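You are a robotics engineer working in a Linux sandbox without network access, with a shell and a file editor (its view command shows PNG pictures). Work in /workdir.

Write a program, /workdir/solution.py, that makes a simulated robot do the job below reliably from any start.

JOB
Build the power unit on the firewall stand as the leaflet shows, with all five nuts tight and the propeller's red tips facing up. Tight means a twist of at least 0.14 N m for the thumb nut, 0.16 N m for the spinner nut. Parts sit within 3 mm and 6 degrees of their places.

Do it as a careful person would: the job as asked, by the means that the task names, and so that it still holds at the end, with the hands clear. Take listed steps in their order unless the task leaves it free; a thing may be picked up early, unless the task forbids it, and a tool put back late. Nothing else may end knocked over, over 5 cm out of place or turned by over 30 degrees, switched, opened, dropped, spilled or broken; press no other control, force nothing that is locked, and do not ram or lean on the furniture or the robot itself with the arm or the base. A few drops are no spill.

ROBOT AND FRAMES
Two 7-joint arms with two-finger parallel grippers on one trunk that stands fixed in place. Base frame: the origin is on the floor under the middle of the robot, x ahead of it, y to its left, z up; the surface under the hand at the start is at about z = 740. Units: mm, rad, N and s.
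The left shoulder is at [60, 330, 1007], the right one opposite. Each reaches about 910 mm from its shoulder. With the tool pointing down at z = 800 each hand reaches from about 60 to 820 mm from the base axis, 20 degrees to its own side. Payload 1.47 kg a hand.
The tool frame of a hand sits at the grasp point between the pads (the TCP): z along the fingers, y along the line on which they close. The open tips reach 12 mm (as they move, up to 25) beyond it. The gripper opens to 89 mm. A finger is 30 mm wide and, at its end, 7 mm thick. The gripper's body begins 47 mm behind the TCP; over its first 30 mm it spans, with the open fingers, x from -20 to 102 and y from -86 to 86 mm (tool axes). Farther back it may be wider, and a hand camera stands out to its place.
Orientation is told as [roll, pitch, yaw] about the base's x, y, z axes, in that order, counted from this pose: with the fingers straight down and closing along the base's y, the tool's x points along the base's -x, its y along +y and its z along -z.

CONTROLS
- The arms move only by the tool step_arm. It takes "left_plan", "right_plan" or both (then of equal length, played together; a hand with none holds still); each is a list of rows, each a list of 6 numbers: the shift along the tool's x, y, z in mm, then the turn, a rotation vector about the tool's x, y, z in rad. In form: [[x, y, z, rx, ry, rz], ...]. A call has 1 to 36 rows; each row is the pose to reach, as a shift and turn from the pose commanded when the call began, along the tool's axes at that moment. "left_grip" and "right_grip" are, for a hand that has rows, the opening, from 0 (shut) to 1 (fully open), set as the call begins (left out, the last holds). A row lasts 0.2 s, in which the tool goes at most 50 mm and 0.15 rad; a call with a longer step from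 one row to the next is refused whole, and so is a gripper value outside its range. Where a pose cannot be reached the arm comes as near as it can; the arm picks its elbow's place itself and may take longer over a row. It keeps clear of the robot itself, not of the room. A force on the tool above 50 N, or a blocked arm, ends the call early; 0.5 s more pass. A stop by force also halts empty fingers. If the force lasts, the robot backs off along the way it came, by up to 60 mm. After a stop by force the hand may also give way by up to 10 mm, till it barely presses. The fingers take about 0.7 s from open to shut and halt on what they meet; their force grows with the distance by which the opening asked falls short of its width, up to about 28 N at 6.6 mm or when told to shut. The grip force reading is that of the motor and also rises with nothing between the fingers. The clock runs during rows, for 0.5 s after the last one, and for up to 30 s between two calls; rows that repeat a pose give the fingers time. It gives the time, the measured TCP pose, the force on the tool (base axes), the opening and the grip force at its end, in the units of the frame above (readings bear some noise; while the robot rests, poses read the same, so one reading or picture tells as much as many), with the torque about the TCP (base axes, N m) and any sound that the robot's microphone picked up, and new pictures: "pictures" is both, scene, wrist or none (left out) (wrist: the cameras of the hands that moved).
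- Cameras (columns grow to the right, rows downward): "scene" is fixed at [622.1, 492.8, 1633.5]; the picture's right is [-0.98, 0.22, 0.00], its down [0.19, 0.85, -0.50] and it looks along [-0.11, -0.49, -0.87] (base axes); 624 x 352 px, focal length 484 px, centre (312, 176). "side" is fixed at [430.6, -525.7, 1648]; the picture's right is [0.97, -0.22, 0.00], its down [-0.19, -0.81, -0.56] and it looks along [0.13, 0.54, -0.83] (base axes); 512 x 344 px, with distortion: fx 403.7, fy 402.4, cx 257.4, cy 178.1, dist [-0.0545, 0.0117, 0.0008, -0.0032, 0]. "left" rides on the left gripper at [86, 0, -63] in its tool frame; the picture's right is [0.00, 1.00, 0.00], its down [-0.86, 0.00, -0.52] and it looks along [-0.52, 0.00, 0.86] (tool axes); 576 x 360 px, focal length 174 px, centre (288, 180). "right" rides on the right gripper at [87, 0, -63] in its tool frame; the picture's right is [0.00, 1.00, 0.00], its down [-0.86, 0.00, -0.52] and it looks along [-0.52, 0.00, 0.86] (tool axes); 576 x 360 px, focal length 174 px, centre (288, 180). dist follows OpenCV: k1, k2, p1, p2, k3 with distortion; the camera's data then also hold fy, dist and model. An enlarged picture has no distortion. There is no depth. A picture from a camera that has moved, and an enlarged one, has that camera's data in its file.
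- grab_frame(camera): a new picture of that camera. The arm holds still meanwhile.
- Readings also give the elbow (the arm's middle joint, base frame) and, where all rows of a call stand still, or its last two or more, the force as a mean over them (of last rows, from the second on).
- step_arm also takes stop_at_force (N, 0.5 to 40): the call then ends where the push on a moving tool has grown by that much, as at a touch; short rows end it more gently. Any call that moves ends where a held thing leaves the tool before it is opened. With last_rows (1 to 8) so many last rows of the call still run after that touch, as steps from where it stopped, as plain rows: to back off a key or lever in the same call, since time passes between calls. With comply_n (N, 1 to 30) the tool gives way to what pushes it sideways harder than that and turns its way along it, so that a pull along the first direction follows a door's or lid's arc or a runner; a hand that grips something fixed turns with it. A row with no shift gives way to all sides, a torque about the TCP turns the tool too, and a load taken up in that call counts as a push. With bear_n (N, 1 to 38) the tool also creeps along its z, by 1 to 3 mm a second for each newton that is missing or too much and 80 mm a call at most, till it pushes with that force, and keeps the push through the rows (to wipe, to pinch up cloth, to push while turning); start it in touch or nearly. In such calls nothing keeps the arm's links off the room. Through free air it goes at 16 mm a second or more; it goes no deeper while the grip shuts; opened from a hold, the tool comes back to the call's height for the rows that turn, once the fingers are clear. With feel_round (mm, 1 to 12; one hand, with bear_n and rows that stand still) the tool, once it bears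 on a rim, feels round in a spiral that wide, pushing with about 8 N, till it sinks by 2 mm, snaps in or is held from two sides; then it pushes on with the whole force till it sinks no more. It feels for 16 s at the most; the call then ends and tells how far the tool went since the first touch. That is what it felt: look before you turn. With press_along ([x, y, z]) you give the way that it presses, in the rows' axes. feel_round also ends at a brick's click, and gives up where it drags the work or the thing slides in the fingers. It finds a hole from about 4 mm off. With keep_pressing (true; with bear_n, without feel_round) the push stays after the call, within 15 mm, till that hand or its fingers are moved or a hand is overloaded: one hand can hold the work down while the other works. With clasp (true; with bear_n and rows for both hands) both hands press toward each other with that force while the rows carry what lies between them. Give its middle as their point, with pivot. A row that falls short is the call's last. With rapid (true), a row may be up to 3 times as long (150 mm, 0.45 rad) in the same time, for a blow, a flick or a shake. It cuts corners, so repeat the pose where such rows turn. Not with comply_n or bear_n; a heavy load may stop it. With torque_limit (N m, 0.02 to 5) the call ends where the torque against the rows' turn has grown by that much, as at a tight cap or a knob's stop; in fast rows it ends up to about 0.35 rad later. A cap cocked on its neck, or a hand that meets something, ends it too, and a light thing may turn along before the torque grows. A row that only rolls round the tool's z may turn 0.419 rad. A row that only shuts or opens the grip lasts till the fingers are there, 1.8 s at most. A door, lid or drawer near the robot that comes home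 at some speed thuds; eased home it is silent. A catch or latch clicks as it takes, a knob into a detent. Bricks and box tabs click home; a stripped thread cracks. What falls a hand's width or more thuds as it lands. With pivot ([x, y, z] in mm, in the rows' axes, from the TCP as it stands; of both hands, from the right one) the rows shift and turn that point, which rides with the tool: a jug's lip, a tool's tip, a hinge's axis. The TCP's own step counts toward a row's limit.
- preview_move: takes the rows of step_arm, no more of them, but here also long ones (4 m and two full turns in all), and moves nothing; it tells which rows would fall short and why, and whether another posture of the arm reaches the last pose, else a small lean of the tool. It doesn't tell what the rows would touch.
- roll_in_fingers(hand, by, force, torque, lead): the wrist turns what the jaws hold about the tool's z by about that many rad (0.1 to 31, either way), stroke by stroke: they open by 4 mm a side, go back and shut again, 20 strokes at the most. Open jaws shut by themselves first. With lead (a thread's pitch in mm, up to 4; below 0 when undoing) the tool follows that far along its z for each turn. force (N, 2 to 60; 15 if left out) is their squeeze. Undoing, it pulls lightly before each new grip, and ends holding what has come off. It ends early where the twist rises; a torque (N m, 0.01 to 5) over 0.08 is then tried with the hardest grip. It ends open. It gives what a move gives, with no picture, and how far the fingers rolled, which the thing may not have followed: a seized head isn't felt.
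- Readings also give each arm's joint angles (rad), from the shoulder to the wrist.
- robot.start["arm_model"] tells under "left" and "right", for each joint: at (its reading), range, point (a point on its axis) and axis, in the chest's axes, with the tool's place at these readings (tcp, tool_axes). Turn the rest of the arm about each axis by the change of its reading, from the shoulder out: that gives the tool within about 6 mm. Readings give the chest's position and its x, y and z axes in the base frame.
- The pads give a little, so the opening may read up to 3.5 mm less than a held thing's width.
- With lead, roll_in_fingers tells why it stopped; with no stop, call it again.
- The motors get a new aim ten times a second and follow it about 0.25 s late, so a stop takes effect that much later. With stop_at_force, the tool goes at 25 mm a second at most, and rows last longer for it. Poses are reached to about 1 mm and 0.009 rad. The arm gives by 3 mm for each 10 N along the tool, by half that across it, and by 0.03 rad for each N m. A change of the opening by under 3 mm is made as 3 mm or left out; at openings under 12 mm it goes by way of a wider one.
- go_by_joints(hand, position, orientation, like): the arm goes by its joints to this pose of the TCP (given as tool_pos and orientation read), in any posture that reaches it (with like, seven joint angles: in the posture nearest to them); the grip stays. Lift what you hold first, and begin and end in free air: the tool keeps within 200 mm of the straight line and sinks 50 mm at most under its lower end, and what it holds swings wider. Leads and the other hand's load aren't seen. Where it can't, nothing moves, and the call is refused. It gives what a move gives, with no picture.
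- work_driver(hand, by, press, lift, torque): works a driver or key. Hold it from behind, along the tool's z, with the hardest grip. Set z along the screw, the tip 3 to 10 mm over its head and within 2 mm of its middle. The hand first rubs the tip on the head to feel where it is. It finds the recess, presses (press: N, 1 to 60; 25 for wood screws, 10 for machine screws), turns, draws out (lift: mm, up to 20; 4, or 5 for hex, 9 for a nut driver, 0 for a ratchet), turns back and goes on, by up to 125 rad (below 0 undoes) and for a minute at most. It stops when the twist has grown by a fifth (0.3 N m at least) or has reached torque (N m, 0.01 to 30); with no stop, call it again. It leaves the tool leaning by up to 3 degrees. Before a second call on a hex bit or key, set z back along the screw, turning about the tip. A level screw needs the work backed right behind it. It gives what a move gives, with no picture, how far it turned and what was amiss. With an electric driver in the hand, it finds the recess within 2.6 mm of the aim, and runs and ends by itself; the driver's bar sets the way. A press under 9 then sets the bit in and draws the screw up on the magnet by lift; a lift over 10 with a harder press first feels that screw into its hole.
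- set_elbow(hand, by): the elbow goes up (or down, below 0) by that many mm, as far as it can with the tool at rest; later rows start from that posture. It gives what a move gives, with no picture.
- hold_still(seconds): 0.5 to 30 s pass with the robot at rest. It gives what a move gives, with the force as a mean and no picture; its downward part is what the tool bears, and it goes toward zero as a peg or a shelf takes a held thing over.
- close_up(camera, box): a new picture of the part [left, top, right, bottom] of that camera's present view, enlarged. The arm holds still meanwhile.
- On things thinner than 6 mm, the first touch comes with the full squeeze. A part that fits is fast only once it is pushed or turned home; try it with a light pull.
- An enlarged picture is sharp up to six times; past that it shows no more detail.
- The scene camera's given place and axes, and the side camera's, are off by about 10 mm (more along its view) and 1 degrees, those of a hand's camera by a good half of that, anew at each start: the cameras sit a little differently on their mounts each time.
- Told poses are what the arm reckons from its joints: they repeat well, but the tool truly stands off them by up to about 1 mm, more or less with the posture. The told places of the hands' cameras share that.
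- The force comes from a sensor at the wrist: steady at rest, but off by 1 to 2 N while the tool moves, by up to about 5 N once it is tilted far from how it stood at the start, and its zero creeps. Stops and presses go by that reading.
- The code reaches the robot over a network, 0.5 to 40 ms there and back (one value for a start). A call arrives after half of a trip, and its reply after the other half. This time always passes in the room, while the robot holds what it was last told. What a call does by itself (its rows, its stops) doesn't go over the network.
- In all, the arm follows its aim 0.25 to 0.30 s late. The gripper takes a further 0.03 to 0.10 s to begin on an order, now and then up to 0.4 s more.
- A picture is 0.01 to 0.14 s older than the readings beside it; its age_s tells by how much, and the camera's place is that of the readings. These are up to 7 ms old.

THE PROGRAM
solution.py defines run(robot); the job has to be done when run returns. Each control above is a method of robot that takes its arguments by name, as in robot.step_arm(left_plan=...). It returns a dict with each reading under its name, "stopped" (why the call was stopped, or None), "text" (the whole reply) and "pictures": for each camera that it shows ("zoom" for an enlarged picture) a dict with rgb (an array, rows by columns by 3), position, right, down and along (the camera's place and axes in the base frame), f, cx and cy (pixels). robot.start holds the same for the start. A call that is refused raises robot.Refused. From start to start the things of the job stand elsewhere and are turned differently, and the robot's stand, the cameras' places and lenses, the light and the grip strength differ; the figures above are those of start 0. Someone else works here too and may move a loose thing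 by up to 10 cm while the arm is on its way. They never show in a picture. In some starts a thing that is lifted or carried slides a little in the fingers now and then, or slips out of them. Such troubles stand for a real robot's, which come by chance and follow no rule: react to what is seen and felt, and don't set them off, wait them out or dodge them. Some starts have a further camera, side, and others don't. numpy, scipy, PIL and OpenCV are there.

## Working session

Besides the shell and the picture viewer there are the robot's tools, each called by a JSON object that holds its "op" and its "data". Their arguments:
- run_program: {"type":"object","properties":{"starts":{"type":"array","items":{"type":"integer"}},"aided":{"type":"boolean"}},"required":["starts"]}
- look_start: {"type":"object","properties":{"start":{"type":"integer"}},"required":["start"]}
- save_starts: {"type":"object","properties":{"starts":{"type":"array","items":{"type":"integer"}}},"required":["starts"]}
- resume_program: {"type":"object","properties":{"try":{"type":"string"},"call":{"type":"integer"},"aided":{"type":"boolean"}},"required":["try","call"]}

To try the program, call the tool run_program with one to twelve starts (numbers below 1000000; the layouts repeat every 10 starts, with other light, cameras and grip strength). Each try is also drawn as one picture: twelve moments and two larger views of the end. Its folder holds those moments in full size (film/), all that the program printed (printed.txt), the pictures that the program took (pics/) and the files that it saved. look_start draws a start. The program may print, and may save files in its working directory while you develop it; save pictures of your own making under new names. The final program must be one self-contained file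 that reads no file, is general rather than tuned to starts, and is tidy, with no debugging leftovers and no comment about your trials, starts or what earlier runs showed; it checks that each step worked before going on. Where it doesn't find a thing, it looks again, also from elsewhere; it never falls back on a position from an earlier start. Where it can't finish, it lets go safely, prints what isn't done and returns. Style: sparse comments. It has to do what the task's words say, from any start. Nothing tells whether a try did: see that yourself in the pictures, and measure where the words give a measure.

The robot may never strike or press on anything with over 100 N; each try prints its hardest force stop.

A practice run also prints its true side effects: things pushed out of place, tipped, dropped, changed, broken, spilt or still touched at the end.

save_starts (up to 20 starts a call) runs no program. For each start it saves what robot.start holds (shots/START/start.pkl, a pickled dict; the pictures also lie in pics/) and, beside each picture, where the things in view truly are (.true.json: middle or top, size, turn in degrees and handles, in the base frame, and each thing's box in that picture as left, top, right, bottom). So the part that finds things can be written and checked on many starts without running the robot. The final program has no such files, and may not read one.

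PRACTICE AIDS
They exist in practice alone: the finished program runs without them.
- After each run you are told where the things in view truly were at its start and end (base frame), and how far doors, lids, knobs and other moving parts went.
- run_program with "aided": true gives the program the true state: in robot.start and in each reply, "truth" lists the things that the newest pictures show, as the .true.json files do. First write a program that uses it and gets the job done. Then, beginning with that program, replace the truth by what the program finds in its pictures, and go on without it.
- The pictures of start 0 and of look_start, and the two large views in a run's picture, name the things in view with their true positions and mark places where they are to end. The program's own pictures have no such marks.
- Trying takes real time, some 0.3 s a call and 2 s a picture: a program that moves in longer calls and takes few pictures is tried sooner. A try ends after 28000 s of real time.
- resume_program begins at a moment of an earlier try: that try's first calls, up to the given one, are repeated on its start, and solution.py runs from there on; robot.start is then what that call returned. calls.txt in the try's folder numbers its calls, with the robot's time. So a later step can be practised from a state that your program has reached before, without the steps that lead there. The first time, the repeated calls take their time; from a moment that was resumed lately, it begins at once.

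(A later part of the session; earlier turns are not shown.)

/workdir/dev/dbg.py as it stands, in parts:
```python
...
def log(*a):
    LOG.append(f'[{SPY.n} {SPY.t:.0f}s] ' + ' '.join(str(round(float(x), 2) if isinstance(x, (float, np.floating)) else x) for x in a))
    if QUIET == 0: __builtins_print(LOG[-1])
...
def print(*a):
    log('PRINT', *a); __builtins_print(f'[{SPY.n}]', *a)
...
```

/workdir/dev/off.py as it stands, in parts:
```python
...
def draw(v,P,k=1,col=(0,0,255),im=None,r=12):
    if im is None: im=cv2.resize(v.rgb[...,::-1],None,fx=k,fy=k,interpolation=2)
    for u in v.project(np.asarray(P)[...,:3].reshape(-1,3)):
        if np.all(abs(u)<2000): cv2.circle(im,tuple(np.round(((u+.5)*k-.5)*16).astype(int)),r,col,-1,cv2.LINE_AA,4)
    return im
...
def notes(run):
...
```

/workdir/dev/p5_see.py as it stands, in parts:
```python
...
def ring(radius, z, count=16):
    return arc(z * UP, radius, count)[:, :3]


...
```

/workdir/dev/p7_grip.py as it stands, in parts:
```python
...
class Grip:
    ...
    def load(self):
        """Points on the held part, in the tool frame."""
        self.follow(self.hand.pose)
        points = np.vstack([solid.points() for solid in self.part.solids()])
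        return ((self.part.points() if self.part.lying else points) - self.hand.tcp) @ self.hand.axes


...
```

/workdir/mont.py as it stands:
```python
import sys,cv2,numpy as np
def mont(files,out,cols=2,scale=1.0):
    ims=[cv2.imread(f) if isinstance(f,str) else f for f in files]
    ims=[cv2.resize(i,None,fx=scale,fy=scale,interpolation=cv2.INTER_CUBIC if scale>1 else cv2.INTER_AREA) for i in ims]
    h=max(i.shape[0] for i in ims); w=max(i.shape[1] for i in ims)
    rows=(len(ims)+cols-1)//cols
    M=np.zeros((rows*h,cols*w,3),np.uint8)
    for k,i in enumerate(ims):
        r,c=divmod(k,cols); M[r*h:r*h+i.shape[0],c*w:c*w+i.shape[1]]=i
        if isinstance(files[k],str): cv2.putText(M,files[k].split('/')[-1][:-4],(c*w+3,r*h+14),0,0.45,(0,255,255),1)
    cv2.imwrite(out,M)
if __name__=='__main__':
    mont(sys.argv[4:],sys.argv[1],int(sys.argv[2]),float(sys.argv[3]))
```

```bash
cd /workdir/runs; awk '/^\[49[0-9] /,/^\[99[0-9] /' 016_start62/log.txt | cut -c1-150 | awk 'NR<12 || NR>48' | head -130
```

```text
[490 748s] held nut [ 0.8  -0.51  0.45] 0.23 0.64 ERR [ 1.1  0.5 -0.2] t1
[493 753s]   down [0.28 0.16] [ 1.  -0.3 -0.1] 4.68 True
[495 755s] stroke right [781.49 -47.69 854.38  -1.78   0.7 ] (0.7, -12.5, 13, np.float64(3.536896876126528))
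[504 768s]   st 0.84 0.19 [ 0.22 -0.38  0.  ] -0.8 [ 0.16 -0.89  0.52] -0.23 
[507 774s]   st 0.84 0.19 [ 0.14 -0.25 -0.  ] -1.3 [ 0.24 -0.86  0.12] -0.21 
[510 780s]   st 0.84 0.19 [-0.01  0.02  0.  ] -1.3 [ 0.03  0.26 -0.18] -0.21 
[513 786s]   st 0.84 0.19 [-0.23  0.4  -0.  ] -1.3 [ 0.63 -0.54  0.12] -0.21 
[516 791s]   st 0.84 0.19 [-0.03  0.05 -0.  ] -0.8 [ 0.05 -0.67  0.32] -0.2 
[519 797s]   st 0.84 0.19 [ 0.16 -0.29 -0.  ] -1.3 [ 0.85 -0.68  0.42] -0.21 
[522 803s]   st 0.84 0.19 [-0.43  0.74  0.  ] -1.3 [ 0.34 -0.76  0.62] -0.18 
[525 809s]   st 0.84 0.19 [ 0.02 -0.03 -0.  ] -1.3 [-0.12 -0.92  0.52] -0.16 
[639 1035s]   st 0.84 0.19 [ 0.29 -0.51  0.  ] -1.3 [ 0.99 -0.1   2.62] 0.15 
[642 1041s]   st 0.84 0.19 [-0.5   0.87 -0.  ] -1.3 [ 1.57 -0.65  2.42] 0.16 
[645 1047s]   st 0.83 0.19 [ 0.04 -0.08  0.  ] -0.8 [ 1.11 -0.82  1.92] 0.17 
[648 1052s]   st 0.3 0.19 [-0.93  0.53  0.  ] -0.5 [1.01 0.8  2.22] 0.67 stopped in row 4 (right hand): the torque grew by the amount asked; th
[651 1056s]   st 0.29 0.19 [ 0.73 -0.4   0.01] -0.8 [0.91 1.1  0.02] 0.68 stopped in row 5 (right hand): the torque grew by the amount asked; th
[654 1062s]   st 0.84 0.19 [ 0.92 -1.63 -0.01] -0.5 [-0.3   0.98  0.42] 0.18 
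[657 1068s]   st 0.85 0.19 [ 0.74 -1.32  0.  ] 0.1 [-0.07  0.11  0.42] 0.19 
[660 1074s]   st 0.84 0.19 [ 0.74 -1.31 -0.  ] 0.1 [-0.03  0.12  0.12] 0.2 
[663 1080s]   st 0.84 0.19 [ 0.49 -0.85  0.  ] 0.1 [0.11 0.52 0.32] 0.21 
[666 1086s]   st 0.84 0.19 [ 0.49 -0.87  0.  ] 0.1 [-0.03  0.49  0.22] 0.21 
[669 1092s]   st 0.85 0.19 [ 0.78 -1.38 -0.  ] 0.1 [0.13 0.46 0.32] 0.22 
[672 1098s]   st 0.84 0.19 [ 0.15 -0.26  0.  ] 0.1 [-0.23  0.47  0.62] 0.24 
[675 1106s]   st 0.84 0.19 [ 1.56 -2.74  0.  ] 0.1 [ 0.16  0.49 -0.18] 0.25 
[678 1112s]   st 0.84 0.19 [-0.1   0.18 -0.  ] 0.1 [0.13 0.11 0.02] 0.25 
[681 1119s]   st 0.84 0.19 [-0.03  0.05 -0.  ] 0.1 [ 0.54 -0.2   0.22] 0.28 
[684 1125s]   st 0.84 0.19 [-0.03  0.06  0.  ] 0.1 [ 0.25 -0.11  0.22] 0.28 
[687 1131s]   st 0.85 0.19 [-0.18  0.32  0.  ] 0.1 [ 0.05 -0.01  0.02] 0.31 
[690 1138s]   st 0.84 0.19 [-0.28  0.49 -0.  ] 0.1 [ 0.06 -0.34  0.22] 0.31 
[693 1144s]   st 0.85 0.19 [-0.09  0.16  0.  ] 0.1 [1.49 0.32 0.62] 0.32 
[696 1151s]   st 0.84 0.19 [ 0.03 -0.04  0.  ] 0.1 [0.29 0.01 0.82] 0.32 
[699 1157s]   st 0.85 0.19 [-0.11  0.19 -0.  ] 0.1 [ 0.59 -0.09  0.52] 0.35 
[702 1162s]   st 0.38 0.19 [-0.3  0.2 -0. ] -0.5 [0.8  1.69 0.42] 0.84 stopped in row 6 (right hand): the torque grew by the amount asked; th
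[705 1168s]   st 0.84 0.19 [ 0.04 -0.08  0.  ] 0.1 [-0.2  -0.5   0.12] 0.35 
[708 1174s]   st 0.84 0.19 [-0.2   0.35  0.  ] 0.1 [ 0.5  -0.4  -0.18] 0.34 
[711 1182s]   st 0.84 0.19 [ 0.13 -0.22  0.  ] 0.1 [0.31 0.98 0.72] 0.36 
[714 1188s]   st 0.84 0.15 [-0.01  0.01 -0.  ] 0.1 [0.3  0.79 0.52] 0.38 
[717 1195s]   st 0.84 0.15 [-0.05  0.09  0.  ] 0.1 [-0.4   0.69  0.72] 0.41 
[720 1200s]   st 0.59 0.15 [-0.06  0.06 -0.  ] 0.4 [1.69 1.53 0.62] 0.71 stopped in row 6 (right hand): the torque grew by the amount asked; th
[723 1206s]   st 0.84 0.15 [ 0.   -0.01  0.  ] 0.1 [-0.49 -0.42  0.12] 0.4 
[726 1213s]   st 0.83 0.15 [ 0.25 -0.44  0.  ] 0.1 [-0.29  0.19  0.62] 0.43 
[729 1219s]   st 0.59 0.15 [-0.09  0.09 -0.  ] 0.4 [ 0.87  0.96 -0.08] 0.74 stopped in row 6 (right hand): the torque grew by the amount asked; th
[732 1223s]   st 0.41 0.15 [-0.09  0.06  0.  ] -0.5 [1.37 0.35 0.22] 0.89 stopped in row 6 (right hand): the torque grew by the amount asked; th
[735 1229s]   st 0.84 0.15 [-0.32  0.56 -0.  ] 0.1 [-0.21 -0.38  0.32] 0.44 
[738 1235s]   st 0.84 0.15 [-0.31  0.54  0.  ] 0.1 [ 0.31 -0.52  0.02] 0.45 
[741 1241s]   st 0.41 0.15 [ 0.27 -0.2   0.  ] -0.5 [ 0.42 -0.04 -0.08] 0.9 stopped in row 6 (right hand): the torque grew by the amount asked; th
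[744 1246s]   st 0.85 0.15 [-0.18  0.32 -0.  ] 0.1 [-0.26  0.03 -0.08] 0.43 
[747 1252s]   st 0.42 0.15 [ 1.51 -1.12  0.01] -0.5 [0.53 1.04 0.42] 0.9 stopped in row 6 (right hand): the torque grew by the amount asked; th
[750 1257s]   st 0.85 0.15 [ 0.52 -0.92  0.  ] 0.1 [-0.95 -0.89 -0.08] 0.46 
[753 1264s]   st 0.84 0.15 [ 0.54 -0.96  0.01] 0.1 [-0.79 -0.52  0.12] 0.46 
[756 1270s]   st 0.85 0.15 [ 0.32 -0.57  0.  ] 0.1 [-0.13 -0.44  0.12] 0.48 
[759 1276s]   st 0.84 0.15 [ 0.01 -0.02  0.  ] 0.1 [ 0.04 -0.4  -0.38] 0.5 
[762 1283s]   st 0.85 0.15 [-0.19  0.33 -0.  ] 0.1 [-0.26 -0.3   0.22] 0.5 
[765 1289s]   st 0.85 0.15 [ 0.09 -0.15 -0.  ] 0.1 [-0.25 -0.52  0.02] 0.52 
[768 1296s]   st 0.85 0.15 [ 0.24 -0.43  0.  ] 0.1 [ 0.05 -0.21  0.02] 0.52 
[771 1301s]   st 0.58 0.15 [-0.1  0.1 -0. ] 0.1 [ 0.41  0.57 -0.38] 0.83 stopped in row 6 (right hand): the torque grew by the amount asked; th
[774 1307s]   st 0.84 0.15 [ 0.22 -0.39 -0.  ] 0.1 [0.43 0.12 0.32] 0.55 
[777 1314s]   st 0.84 0.15 [-0.06  0.1  -0.  ] 0.1 [-0.09  0.35  0.42] 0.55 
[780 1321s]   st 0.84 0.15 [-0.31  0.53 -0.  ] 0.1 [0.32 0.15 0.62] 0.56 
[783 1327s]   st 0.84 0.15 [ 0.21 -0.36 -0.  ] 0.1 [1.74 0.4  0.62] 0.55 
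[786 1333s]   st 0.84 0.15 [-0.21  0.36 -0.  ] 0.4 [0.62 0.03 0.32] 0.56 
[789 1338s]   st 0.41 0.15 [-1.18  0.84 -0.01] -0.8 [0.72 1.54 0.12] 0.99 stopped in row 6 (right hand): the torque grew by the amount asked; th
[792 1344s]   st 0.85 0.15 [-0.26  0.45 -0.  ] 0.1 [0.04 0.5  0.42] 0.57 
[795 1350s]   st 0.84 0.15 [-0.18  0.31 -0.  ] 0.4 [0.66 0.17 0.42] 0.56 
[798 1357s]   st 0.84 0.15 [-0.17  0.3   0.  ] 0.4 [0.07 0.84 0.72] 0.58 
[801 1363s]   st 0.84 0.15 [-0.31  0.54 -0.  ] 0.4 [0.19 0.32 0.32] 0.59 
[804 1370s]   st 0.85 0.15 [-0.37  0.66  0.  ] 0.4 [ 0.31 -0.22  0.22] 0.58 
[807 1377s]   st 0.84 0.15 [ 0.09 -0.16  0.  ] 0.4 [0.64 0.12 0.42] 0.59 
[809 1380s] PRINT thumb nut on stud 4: it does not get tight
[848 1405s] survey 7 of 7 boar90(574,0,740) rest81(596,-274,740) prop90(596,-275,762) cowl73(733,247,740) wash94(550,-96,756) nut92(731,116,740) driv8
[850 1422s] stroke right [781.94 -47.77 854.38  -1.71   0.7 ] (0.7, -12.5, 13, np.float64(4.060040969725026))
[858 1434s]   st 0.52 0.19 [ 0.08 -0.06  0.  ] -0.5 [0.96 1.05 0.12] -0.04 stopped in row 7 (right hand): the torque grew by the amount asked; th
[861 1442s]   st 0.84 0.19 [ 1.16 -1.73  0.  ] 0.4 [-0.27 -0.3   0.42] -0.19 
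[864 1448s]   st 0.84 0.19 [-0.19  0.28  0.  ] 0.4 [-0.06 -0.76 -0.68] -0.18 
[867 1454s]   st 0.53 0.19 [-0.02  0.02 -0.  ] -0.5 [ 0.64  0.58 -0.08] -0.02 stopped in row 7 (right hand): the torque grew by the amount asked; th
[870 1459s]   st 0.5 0.19 [-0.7   0.52 -0.  ] -0.8 [ 0.38  0.06 -0.08] -0.02 stopped in row 7 (right hand): the torque grew by the amount asked; th
[873 1464s]   st 0.51 0.19 [ 0.47 -0.36  0.  ] -0.8 [ 0.48  0.46 -0.38] 0.02 stopped in row 7 (right hand): the torque grew by the amount asked; th
[875 1466s] tight after 0.59 [-0.08 -0.09 -0.  ] [782. -42. 830.] y-100
[877 1470s]   st 0.84 0.5 [-0.  0.  0.] 0.4 [-0.24 -0.28 -0.28] -0.15 
[880 1476s]   st 0.71 0.5 [ 0.77 -1.16 -0.  ] 0.4 [-0.34  0.02  0.12] -0.14 
[882 1478s] snug [782. -42. 830.] y-100 
[911 1507s] undo [ 0.08  0.07  0.02 -0.08  0.05 -0.02 -0.07 -0.05 -0.17 -0.17 -0.08  0.04  0.19  0.19  0.25  0.18  0.15  0.13  0.18  0.09  0.09  0.09 
[913 1512s]   st 0.84 0.19 [ 1.27 -1.92 -0.01] 0.4 [-0.64  0.32  0.02] -0.12 
[916 1518s]   st 0.85 0.19 [ 0.98 -1.48 -0.  ] 0.4 [-0.55  0.27  0.12] -0.1 
[919 1524s]   st 0.85 0.19 [ 1.2  -1.82 -0.01] 0.4 [-0.32  0.39  0.02] -0.09 
[922 1530s]   st 0.85 0.19 [ 0.76 -1.16 -0.01] 0.4 [-0.62  0.64  0.12] -0.09 
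[925 1536s]   st 0.84 0.19 [ 0.22 -0.34  0.  ] 0.4 [-0.58  0.43  0.72] -0.09 
[928 1543s]   st 0.84 0.19 [-0.11  0.16  0.  ] 0.4 [-0.8   0.06  0.42] -0.07 
[931 1549s]   st 0.84 0.19 [ 0.05 -0.07 -0.  ] 0.4 [-0.39 -0.35  0.02] -0.07 
[934 1554s]   st 0.51 0.19 [-0.03  0.02  0.  ] -0.5 [0.33 0.99 0.02] 0.13 stopped in row 7 (right hand): the torque grew by the amount asked; th
[937 1560s]   st 0.84 0.19 [-0.45  0.67 -0.  ] 0.4 [-0.39 -0.05 -0.28] -0.04 
[940 1567s]   st 0.84 0.19 [-0.42  0.62 -0.  ] 0.4 [0.14 0.2  0.02] -0.03 
[943 1572s]   st 0.5 0.19 [ 0.29 -0.22  0.  ] -0.8 [ 0.1   0.09 -0.08] 0.2 stopped in row 7 (right hand): the torque grew by the amount asked; th
[946 1577s]   st 0.52 0.19 [-0.32  0.24 -0.  ] -0.8 [-0.4   0.49 -0.38] 0.21 stopped in row 7 (right hand): the torque grew by the amount asked; th
[949 1583s]   st 0.84 0.19 [-0.4  0.6  0. ] 0.4 [-0.22 -0.75 -0.38] 0.02 
[952 1589s]   st 0.84 0.19 [ 0.06 -0.09 -0.  ] 0.4 [-0.29 -0.6  -0.18] 0.02 
[955 1595s]   st 0.84 0.19 [-0.26  0.39 -0.  ] 0.4 [-0.5  -0.59 -0.08] 0.02 
[958 1601s]   st 0.57 0.19 [-0.34  0.29 -0.  ] -0.5 [-0.39  0.14 -0.08] 0.26 stopped in row 7 (right hand): the torque grew by the amount asked; th
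[961 1607s]   st 0.84 0.19 [-0.66  0.99  0.  ] 0.4 [0.42 0.08 0.52] 0.06 
[964 1614s]   st 0.84 0.19 [-0.17  0.25 -0.  ] 0.4 [ 0.18 -0.2  -0.08] 0.07 
[967 1620s]   st 0.84 0.19 [-0.07  0.11  0.  ] 0.4 [ 0.49 -0.02 -0.08] 0.08 
[970 1626s]   st 0.52 0.19 [-0.56  0.44 -0.  ] -0.8 [ 0.12  0.81 -0.48] 0.33 stopped in row 7 (right hand): the torque grew by the amount asked; th
[973 1631s]   st 0.57 0.19 [ 0.21 -0.18  0.  ] -0.5 [-0.62  0.23 -0.38] 0.33 stopped in row 7 (right hand): the torque grew by the amount asked; th
[976 1636s]   st 0.59 0.19 [-0.25  0.23  0.  ] -0.5 [-0.12  0.33 -0.48] 0.34 stopped in row 7 (right hand): the torque grew by the amount asked; th
[978 1638s] tight after 2.61 [ 0.09 -0.34 -0.  ] [782. -42. 830.] y-101
[980 1642s]   st 0.84 0.5 [-0.03  0.05  0.  ] 0.4 [ 0.4  -0.33  0.12] 0.13 
[983 1647s]   st 0.71 0.5 [ 0.15 -0.22 -0.  ] 0.4 [0.1  0.07 0.42] 0.14 
[985 1649s] again [782. -42. 830.] y-102 
[992 1661s] seen nut left [732.72 117.81 769.48   4.19   0.2 ] [0.22 0.02 0.  ] 0.91 ERR [-0.8  0.3  0. ] t0
```

```bash
cd /workdir/runs; grep -n -B8 -A12 "fingers missed" 016_start62/log.txt | cut -c1-250; echo; grep -n -B8 -A8 "no longer" 016_start66/log.txt | cut -c1-330; echo;  grep -n -B8 -A14 "met something" 016_start63/log.txt | cut -c1-330; for s in 60 62 66 63 69; do tail -n 1 016_start$s/log.txt; done
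```

```text
30-[172 242s] sits standoff [-0.45  0.04  0.  ] 0.0 0.81 ERR [1.  0.6 0. ] t0
31-[176 246s] seen motor right [ 791.97 -180.23  792.39    3.67    0.35] [-0.4   0.22  0.  ] 0.72 ERR [0.3 0.9 0. ] t0 y0
32-[179 254s] shut 49.6 28.1 [ 0.2 -0.5  0.5]
33-[184 259s] held motor [-0.33 -1.3  -0.12] 0.11 0.69 ERR [0.8 1.1 0.3] t0 y-0
34-[187 264s]   down [ 0.16 -0.22] [-0.1 -0.2 -1.4] 0.48 False
35-[190 267s] sits motor [ 0.02 -0.81 -0.  ] -0.06 0.69 ERR [0.4 2.1 0. ] t0 y0
36-[196 277s] seen nut left [702.2  119.25 769.29   3.14   0.9 ] [-0.21 -0.02  0.  ] 0.91 ERR [-1.3 -0.5  0. ] t0
37-[199 282s] shut 0.0 22.7 [ 0.  -0.1  0.3]
38:[199 282s] PRINT thumb nut on stud 1: the fingers missed it
39-[238 304s] survey 9 of 9 boar90(575,1,740) rest80(598,-274,740) prop88(598,-274,762) cowl73(735,248,740) wash94(552,-95,756) nut93(619,-154,740) nut92(732,117,740) nut91(455,-156,740) nutL87(635,66,750) driv86(672,-148,740) spinL77(617,-212,758)
40-[243 331s] seen nut left [ 616.49 -150.33  771.13    2.09    0.5 ] [ 0.16  0.09 -0.  ] 0.76 ERR [-0.6  0.4 -0. ] t0
41-[246 335s] shut 19.7 28.0 [ 0.1 -0.3  0.2]
42-[251 341s] held nut [-0.27  0.68 -0.15] 0.0 0.6 ERR [-1.2  0.4  0.3] t1
43-[254 346s]   down [ 0.62 -0.47] [-0.1 -0.3  0.8] 4.69 True
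44-[256 348s] stroke left [776.11  46.36 854.38   2.55   0.7 ] (0.7, -12.5, 13, np.float64(4.40920646695903))
45-[265 361s]   st 0.84 0.19 [ 2.83  0.4  -0.02] -0.5 [-0.07 -0.48  0.02] 0.42 
46-[268 368s]   st 0.84 0.19 [ 4.81  0.7  -0.02] -1.3 [-0.4  -0.61  0.02] 0.42 
47-[271 374s]   st 0.84 0.19 [-2.39 -0.34  0.  ] -1.3 [0.02 0.03 0.22] 0.46 
48-[274 380s]   st 0.84 0.19 [ 4.79  0.68 -0.  ] -1.3 [0.31 0.36 0.52] 0.46 
49-[277 385s]   st 0.84 0.19 [-0.56 -0.08  0.  ] -1.3 [0.03 0.11 0.92] 0.49 
50-[280 391s]   st 0.84 0.19 [-0.53 -0.07  0.  ] -1.3 [ 0.07 -0.19  1.12] 0.49 

1-[21 25s] calib left 6 [739.29  -0.73   0.     0.  ] 0.79
2-[41 51s] calib right 6 [739.67   0.32   0.    -0.  ] 0.82
3-[79 74s] survey 15 of 15 boar89(575,-1,740) rest77(661,-286,740) prop86(660,-286,762) cont85(572,211,740) moto74(793,-152,740) cowl70(733,239,740) nut95(430,32,740) wash95(551,-97,756) stan95(427,96,740) stan95(626,-213,740) stan94(485,67,740) nut94(494,-37,740) nut94(555,-50,748) stan94(654,118,740) nut90(423,-107,740) driv90
4-[82 108s] seen controller left [576.16 208.9  771.01  -0.56   0.2 ] [10.59 -7.64  0.  ] 0.09 ERR [-38.  -77.4   0. ] t0 y5
5-[85 110s] seen controller left [576.16 208.9  771.01  -0.56   0.2 ] [ 6.07  4.3  -0.  ] 0.05 ERR [-42.5 -65.5   0. ] t0 y-11
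6:[85 110s] PRINT controller: it is no longer where it was seen
7-[123 131s] survey 15 of 15 boar91(575,0,740) rest80(661,-285,740) prop87(661,-285,762) cont83(620,281,740) moto77(794,-151,740) cowl71(731,242,740) nut96(430,33,740) wash95(551,-96,756) stan95(427,97,740) stan95(627,-212,740) stan94(654,119,740) stan94(485,68,740) nut94(494,-36,740) nut93(556,-49,748) nut92(423,-106,740) driv8
8-[128 168s] seen controller left [623.72 278.28 771.01  -0.55   0.2 ] [0.79 0.37 0.  ] 0.91 ERR [-0.6 -1.1 -0. ] t0 y0
9-[131 173s] shut 55.1 27.6 [0.  0.1 0.2]
10-[136 180s] held controller [-0.35  0.26  0.59] 0.49 0.8 ERR [-0.7  0.  -0.8] t0 y0
11-[138 183s]   down [0.6  0.19] [-0.1  0.   0.1] -0.23 False
12-[141 185s] sits controller [ 0.75 -0.12  0.  ] 0.22 0.78 ERR [-0.7  0.3  0. ] t0 y0
13-[145 191s] seen standoff left [650.05 116.41 779.1    3.49   0.5 ] [0.01 0.25 0.  ] 0.88 ERR [-0.1 -0.9 -0. ] t0
14-[148 195s] shut 14.0 28.1 [0.2 0.4 0.3]

1-[21 25s] calib left 6 [690.46 -50.75  -0.     0.  ] 0.85
2-[41 51s] calib right 6 [689.52 -50.8    0.     0.  ] 0.87
3-[79 76s] survey 15 of 15 boar88(526,-51,740) rest81(632,-339,740) prop79(631,-339,762) cont77(441,120,740) moto75(721,-226,740) cowl71(681,168,740) wash96(502,-147,756) nut93(463,231,740) nut93(542,-234,740) nut92(587,13,740) nut91(588,-77,740) stan87(577,-183,740) stan86(795,98,740) stan86(414,-79,740) stan84(634,-186,740) dr
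4-[79 76s] make room standoff [795.2   98.28 740.  ]
5-[82 110s] seen standoff left [784.35 105.89 781.24   5.67  -0.35] [-0.52  0.45 -0.  ] 0.88 ERR [-0.3 -0.3 -0. ] t0
6-[84 114s] down [ 0.78 -0.24 13.26] stopped in row 8 (left hand): the force on the tool changed by as much as was asked; the commanded pose now lies on the row's line, as far along as the tool got [ 0.2 -0.1  1. ]
7:[84 114s] PRINT making room: the fingers met something
8-[123 138s] survey 15 of 15 boar90(525,-50,740) rest81(631,-340,740) prop80(630,-339,762) cont78(439,120,740) cowl76(622,169,740) moto76(720,-226,740) wash96(501,-147,756) nut94(540,-234,740) nut93(461,231,740) nut93(585,13,740) nut92(587,-78,740) stan88(794,98,740) stan87(576,-184,740) stan86(413,-79,740) driv83(807,-123,740) 
9-[123 138s] make room driver [ 806.66 -123.03  740.  ]
10-[126 173s] seen driver right [ 800.96 -125.68  770.85    0.44   -0.45] [1.56 0.83 0.  ] 0.77 ERR [ 1.2 -0.2  0. ] t0
11-[129 178s] shut 27.3 28.0 [ 0.3  0.3 -0.7]
12-[137 191s] set down driver [369.33   7.91 770.85   3.84  -0.45] None
13-[140 196s] seen controller right [439.39 119.98 768.47  -0.2    0.  ] [-0.13 -0.03 -0.  ] 0.92 ERR [-0.7 -1.1  0. ] t0 y-0
14-[143 201s] shut 54.8 28.1 [-0.3  0.  -0.6]
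15-[148 209s] held controller [-2.56  0.77  0.67] 1.37 0.64 ERR [-0.6 -0.9 -0.7] t0 y0
16-[151 213s]   down [ 1.08 -0.36] [-1.1 -0.6  5.4] 4.48 False
17-[152 217s]   feel [-1.82  0.14] [ 0.  -0.2  0.9] -0.36  it sank and bears again, or is held from two sides; the commanded pose is now t
18-[153 218s]   down [-1.72  0.14] [ 0.  -0.5 -0.4] -0.46 False
19-[156 220s] sits controller [-0.36  0.34 -0.  ] 0.22 0.84 ERR [ 0.5 -1.8  0. ] t0 y0
20-[162 230s] seen standoff left [785.32  96.58 778.76   3.32   0.7 ] [-0.13 -0.3  -0.  ] 0.64 ERR [ 0.2 -1.1 -0. ] t0
21-[165 235s] shut 13.9 27.7 [-0.5 -0.2  0. ]
[1168 2096s] real 5302.88
[1565 2754s] real 6405.36
[1276 2211s] real 5151.91
[1205 2184s] real 5211.05
[1069 1940s] real 4270.48
```

```bash
cd /workdir/runs; python3 - <<'E'
import glob,re
for f in sorted(glob.glob('01[26]_start*/log.txt')):
    out=[];cur=None
    for l in open(f):
        if '] stroke ' in l: cur=[l.split()[3][0]+re.search(r'\(([\d.]+),',l).group(1)+':']; out.append(cur)
        elif '   st ' in l and cur is not None: cur.append('T' if 'torque' in l else ('x' if 'stopped' in l else '.'))
        elif 'undo' in l: cur=None
    def short(s):
        return re.sub(r'\.{6,}',lambda m:f'({len(m.group())})',s)
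    print(f[:11],' '.join(short(''.join(c)) for c in out))
E
ls 016_start63/pics | sed -n 45,75p; ls 016_start63/film
```

```text
012_start50 l0.6:(34)TT.TT. l0.6:TTT. r0.35:(48)TTT. l0.0:(19)TTTTT.
012_start51 r0.2:(47)TTTT. r0.35:(48)TT.TTT. r0.0:(19)TTTT. r0.0:(19)TTTT. r0.0:(17)TTTTTT
012_start52 l0.7:(47)TTTT. r0.7:(45)
012_start53 r0.2:(39)T.TTTT. r0.35:(15)T(12)T(13)TTTT. r0.0:(19)TTTTT. r0.0:(19)TTTT. r0.0:(17)TTTTTT
012_start54 r0.2:(46)TTTTT. r0.35:(36)T(10)TTTT. r0.0:(19)TTTTT. r0.0:(19)TTTTT. r0.0:(17)TTTTTT
012_start55 r0.2:(39)TTTTT. r0.35:(34)T....TTT. r0.0:(19)TTTTT. r0.0:(19)TTTT. r0.0:(17)TTTTTT
012_start56 l0.7:(49)TT.TTT. r0.7:(48)x r0.7:. r0.7:. r0.7:.
012_start57 r0.2:(43)TTTT. r0.35:(39)T...T.T(9)T....TTT. r0.0:(19)TTTT. r0.0:(19)TTTT.
012_start58 r0.2:(47)TTTT. r0.35:(47)TTT. r0.0:(19)TTTT. r0.0:(19)TTTT. r0.0:(18)TTTTT.
012_start59 r0.2:(27)TTTTT. r0.0:(19)TTTTT. r0.0:(19)TTTTT. r0.0:(19)TTTTT. r0.0:(17)TTTTTT
016_start60 l0.7:(42)TTT.. r0.7:(33)TTT.. l0.0:(19)TTT.. r0.0:(19)TTT.. r0.2:(18)TTT..
016_start62 l0.7:(49)TTT.. r0.7:(48)TT(16)T.....T..TT..T.T(7)T.....T(6) r0.7:T..TTT.. l0.0:(19)TTT.. r0.0:(19)TTT.. l0.5:(19)TTT..
016_start63 r0.28:(32)TTT.. r0.1:(41)TTT.. r0.0:(19)TTT.. r0.0:(19)TTT.. r0.0:(17)TTT..
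016_start66 l0.7:(48)TTT.. r0.7:(48)TTT.. l0.0:(19)TTT.. r0.0:(19)TTT.. r0.5:(19)TTT..
016_start69 r0.1:(21)TTT.. r0.0:(19)TTT.. r0.0:(19)TTT.. r0.0:(19)TTT.. r0.0:(17)TTT..
060_zoom.json
060_zoom.png
061_zoom.json
061_zoom.png
062_zoom.json
062_zoom.png
065_zoom.json
065_zoom.png
066_zoom.json
066_zoom.png
067_zoom.json
067_zoom.png
068_zoom.json
068_zoom.png
074_zoom.json
074_zoom.png
075_zoom.json
075_zoom.png
076_zoom.json
076_zoom.png
077_zoom.json
077_zoom.png
081_zoom.json
081_zoom.png
082_zoom.json
082_zoom.png
083_zoom.json
083_zoom.png
084_zoom.json
084_zoom.png
087_zoom.json
00_0s.png
01_55s.png
02_121s.png
03_225s.png
04_350s.png
05_536s.png
06_738s.png
07_1013s.png
08_1251s.png
09_1541s.png
10_1798s.png
11_2185s.png
```

```bash
cd /workdir/dev; cat shown.py; cat off.py; cat ed.py
```

```text
from off import *
run,tags,cols,k=sys.argv[1],sys.argv[2].split(','),int(sys.argv[3]),float(sys.argv[4])
lo,hi=(int(sys.argv[5]),int(sys.argv[6])) if len(sys.argv)>5 else (0,99999)
ims=[]
for d in notes(run):
    if (d['tag'] in tags or tags==['all']) and lo<=d['n']<=hi:
        im=draw(d['v'],d['pts'] if d.get('pts') is not None else np.zeros((0,3)),1)
        ims.append(lab(cv2.resize(im,None,fx=k,fy=k,interpolation=cv2.INTER_AREA),f"{d['n']} {d['tag']} {d.get('kind','')} {d.get('share',0):.2f}"))
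mont(ims,'/tmp/m.png',cols); print(len(ims))
import sys,pickle,glob,json,os; sys.path[:0]=['/workdir','/workdir/dev']
from mont import mont
for f in sorted(glob.glob("/workdir/dev/p[0-9]_*.py")): exec(compile(open(f).read(),f,'exec'))
np.set_printoptions(precision=2,suppress=True,linewidth=170)
def load(p): return {d['tag']:d for d in pickle.load(open(p,'rb'))}
def draw(v,P,k=1,col=(0,0,255),im=None,r=12):
    if im is None: im=cv2.resize(v.rgb[...,::-1],None,fx=k,fy=k,interpolation=2)
    for u in v.project(np.asarray(P)[...,:3].reshape(-1,3)):
        if np.all(abs(u)<2000): cv2.circle(im,tuple(np.round(((u+.5)*k-.5)*16).astype(int)),r,col,-1,cv2.LINE_AA,4)
    return im
def truth(s):
    th={}
    for f in glob.glob(f'/workdir/shots/{s%10}/pics/*.true.json'):
        for t in json.load(open(f))['things']: th[(t['name'],tuple(t['centre']))]=t
    return list(th.values())
def note(*a,**k): pass
def say(*a): print(*a)
def notes(run):
    N=pickle.load(open(f'/workdir/runs/{run}/notes.pkl','rb'))
    G={}
    for h in('left','right'):
        j=json.load(open(f'/workdir/runs/{run}/pics/000_{h}.json')); j['rgb']=cv2.imread(f'/workdir/runs/{run}/pics/000_{h}.png')[...,::-1]; G[h]=View(j,np.zeros(6)).gains
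    M={d['hand']:d.get('mat') for d in N if 'hand' in d}
    for d in N:
        d['rgb']=cv2.imdecode(d['png'],1)
        if 'gains' not in d: d['gains']=G[min(M,key=lambda h:np.abs(M[h]-d['mat']).max())]
        d['v']=View(d,d['mount'],d['gains'])
    return N
def lab(im,t):
    im=np.ascontiguousarray(im); cv2.putText(im,t,(3,14),0,.5,(0,255,255)); return im
def sub(f,a,b,n=1):
    s=open(f).read(); assert s.count(a)>=1,(f,a); assert n!=1 or s.count(a)==1,(f,a,s.count(a)); open(f,'w').write(s.replace(a,b))
def between(f,a,b,new):
    s=open(f).read(); i=s.index(a); j=s.index(b,i) if b else len(s); open(f,'w').write(s[:i]+new+s[j:])
```

```bash
cd /workdir/dev; python3 - <<'E'
import cv2,numpy as np
ims=[cv2.imread(f'/workdir/runs/016_start63/film/{n}.png') for n in ('00_0s','01_55s','02_121s')]
print([i.shape for i in ims])
cv2.imwrite('/tmp/m.png',np.hstack(ims))
E
sed -n 78,90p ../runs/016_start63/calls.txt | cut -c1-200
```

```text
[(400, 640, 3), (400, 640, 3), (400, 640, 3)]
78 76.3 s close_up
79 76.4 s close_up
80 109.1 s go_by_joints
81 110.1 s step_arm
82 110.2 s close_up
83 111.4 s step_arm
84 113.5 s step_arm
85 114.9 s step_arm
86 118.1 s go_by_joints
87 119.3 s step_arm
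88 119.4 s close_up
89 119.4 s close_up
90 119.5 s close_up
```

View /tmp/m.png

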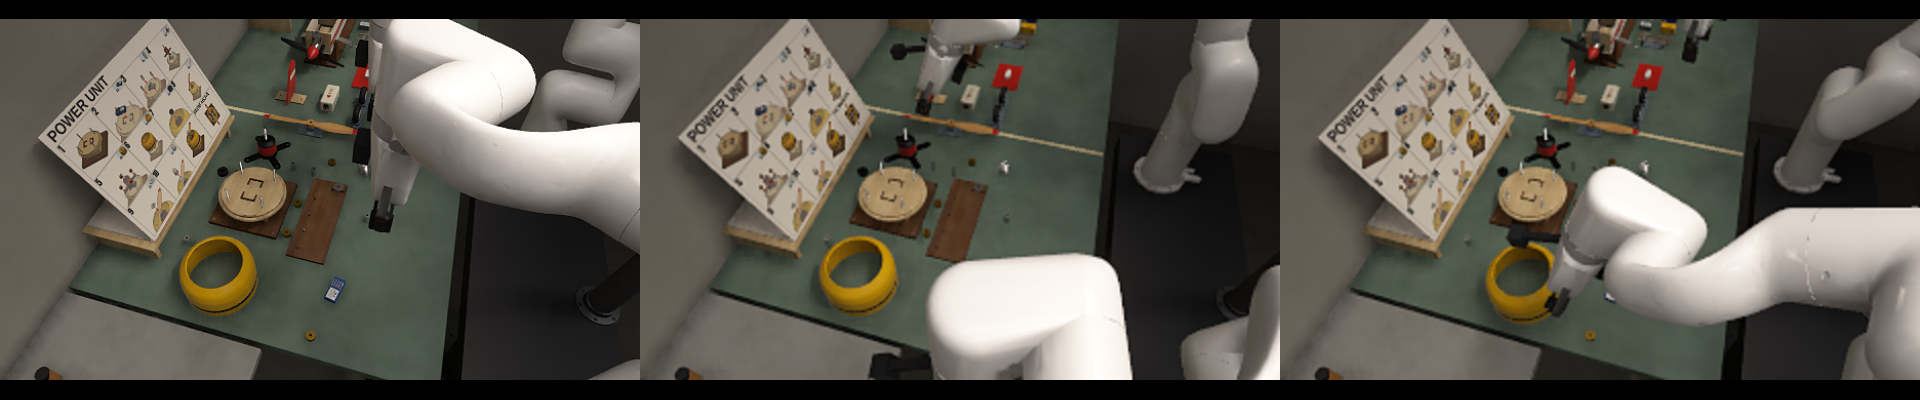

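```bash
cd /workdir/runs/016_start63; ls pics | grep -v -E "zoom|left|right" | head; python3 - <<'E'
import pickle,numpy as np,json
C=pickle.load(open('calls.pkl','rb'))
for i in range(78,88):
    n,k,r=C[i]; print(i+1,n,r.get('time_s'),r.get('left_tool_pos'),r.get('left_orientation'),r.get('left_force'),(r.get('stopped') or '')[:60])
E
cat pics/087_zoom.json | head -c 1500; ls pics | sed -n 75,85p
```

```text
000_scene.json
000_scene.png
000_side.json
000_side.png
79 close_up None None None None 
80 go_by_joints 109.1 [783.9, 106.2, 888.2] [0.002, -0.351, -0.611] [-0.2, -0.3, -0.1] 
81 step_arm 110.1 [784.6, 106.2, 875.0] [0.0, -0.351, -0.607] [-0.1, -0.1, -0.5] 
82 close_up None None None None 
83 step_arm 111.4 [783.4, 105.9, 812.7] [-0.005, -0.349, -0.614] [0.0, -0.3, -0.4] 
84 step_arm 113.5 [784.6, 106.1, 794.5] [0.0, -0.342, -0.616] [0.2, -0.1, 1.0] stopped in row 8 (left hand): the force on the tool changed 
85 step_arm 114.9 [766.2, 111.5, 839.4] [0.002, -0.349, -0.616] [-0.1, -0.1, -0.1] 
86 go_by_joints 118.1 [646.1, 118.5, 999.4] [0.002, 0.302, -3.14] [0.0, -0.4, -0.3] 
87 step_arm 119.3 [646.7, 118.5, 956.0] [0.0, 0.299, -3.14] [0.0, -0.3, -0.1] 
88 close_up None None None None 
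{"position": [441.9, 67.4, 1040.3], "right": [0.002, -1.0, -0.0009], "down": [-0.971, -0.0022, 0.2392], "along": [-0.2391, 0.0004, -0.971], "f": 521.0, "cx": 576.0, "cy": 540.0, "age_s": 0.022}087_zoom.json
087_zoom.png
088_zoom.json
088_zoom.png
089_zoom.json
089_zoom.png
090_zoom.json
090_zoom.png
094_zoom.json
094_zoom.png
1008_zoom.json
```

```bash
cd /workdir/dev; python3 - <<'E'
from off import *
N=[d for d in notes('016_start63') if d['tag']=='locate' and d['n']==82][0]
v=N['v']
for c,col in(((681,168),(0,0,255)),((622,169),(255,0,0))):
    P=np.vstack([ring(r,z,200)+[*c,740] for r,z in ((57.5,88),(67,81),(76,62))])
    im=draw(v,P,1,col,im=locals().get('im'))
cv2.imwrite('/tmp/m.png',im)
E
```

```text
(no output)
```

View /tmp/m.png

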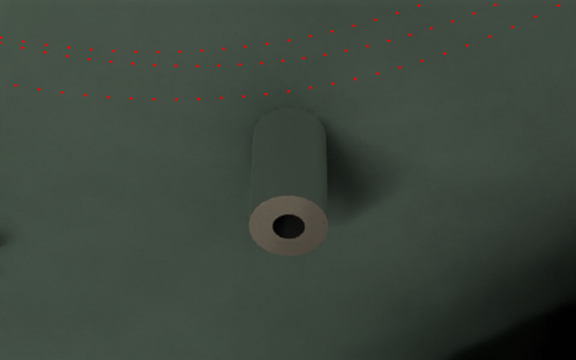

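```bash
cd /workdir/dev; mkdir -p bak016; cp p*.py dbg.py bak016/; cat t_fake.py; cat t_stroke.py
```

```text
exec(open("off.py").read()); exec(open("fake.py").read())
import time
exec(open('dbg.py').read()); QUIET=0
Part.fit=lambda *a,**k:1.0; Part.locate=lambda *a,**k:1.0; Part.seek=lambda *a,**k:1.0; Part.likeness=lambda *a,**k:np.ones(1)
def note(*a,**k): pass
def true_error(p): return ''
def true_pose(p): return ''
def true_near(p): return p
def say(*a):
    if a[0] in('seen',): __builtins_print(' ',a[1],a[2],a[3][:3].round(),np.degrees(a[3][3:]).round(),end=';')
    elif a[0] in ('set down','make room','stroke') or a[0].startswith('travel'): __builtins_print(' <',*a,'>',end='')
log=say
def lc(self,hand): hand.stand=self.stand=np.r_[ST,0,0.]
Looker.learn_camera=lc; Looker.find_stand=lambda s:None
_st=Job.stroke; _sc=Job.screw; UNDO=False
def st(self,hand,poses,limit):
    a,m,p=_st(self,hand,poses,limit); return a,True,p
def sc(self,seat):
    self.robot.r.width=2*self.built[-1].radius; _sc(self,seat); self.robot.r.width=0
Job.screw=sc; Job.stroke=st; Part.locate_held=lambda s,*a:setattr(s,'share',1); Part.follow_blades=lambda *a:None
_s=Looker.survey; Hand.panorama=lambda s:s.lens
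def interp(self,views,wanted):
    if self.parts: return
    from data import true_parts as tp
    P=true_parts(pickle.load(open(f'/workdir/runs/010_start{20+N%10}/truth.pkl','rb'))+truth(N))
    self.parts=[p for p in P if p.kind!='board']; pr=[p for p in P if p.kind=='propeller'][0]
    self.holders=[p for p in P if p.kind=='board']+[Part('rest',at_height(pr.foot,TABLE),pr.yaw)]
    for p in self.parts:
        if p.lying:
            yaw={'spinner':SPIN[N%10],'nut':p.yaw+np.pi/2}[p.kind]; m=p.middle; p.axes=rot_z(yaw)@rot_y(p.tilt); p.foot=m-p.axes[:,2]*p.height/2; p.foot[2]+=TABLE-p.points()[:,2].min()
Looker.interpret=interp
def report_survey(*a): pass
SPIN=np.radians([-15,-12,12,125,45,-65,-5,-160,-50,-55])
STANDS={0:(690,0),2:(740,0),6:(740,0),9:(690,-150)}
Grip.holds=lambda s:True; pass
ATTEMPTS=1
for N in map(int,sys.argv[1:]):
    ST=STANDS.get(N%10,(690,-50)); __builtins_print('\nLAYOUT',N)
    r=Spy(Fake(N)); t0=time.time()
    run(r)
    __builtins_print('time',round(time.time()-t0))
exec(open("off.py").read()); exec(open("fake.py").read())
import time
job=Job(Fake(0))
for st in ((690,0),(690,-50),(740,0),(690,-150))[int(sys.argv[1])::2]:
    job.stand=np.r_[st,0,0.]
    for idx in (6,7,8,9,14):
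        seat=SEATS[idx]; job.built=[job.seated(s) for s in SEATS[:idx+1]]; t=time.time()
        hand,poses=job.plan_stroke()
        nut=job.built[-1]; q=None; E=[]; S=[]
        for p in poses:
            q=hand.solve(lifted(p,nut.foot),q); s,c=job.room(hand,q,hand_shape(2*nut.radius+8),[]); E.append(c); S.append(s)
        print(st,seat,hand.name,np.array(job.why),'yaw',np.degrees(poses[0][3]).round(),'easel %.1f slack %.0f'%(min(E),min(S)),round(time.time()-t,1),flush=True)
```

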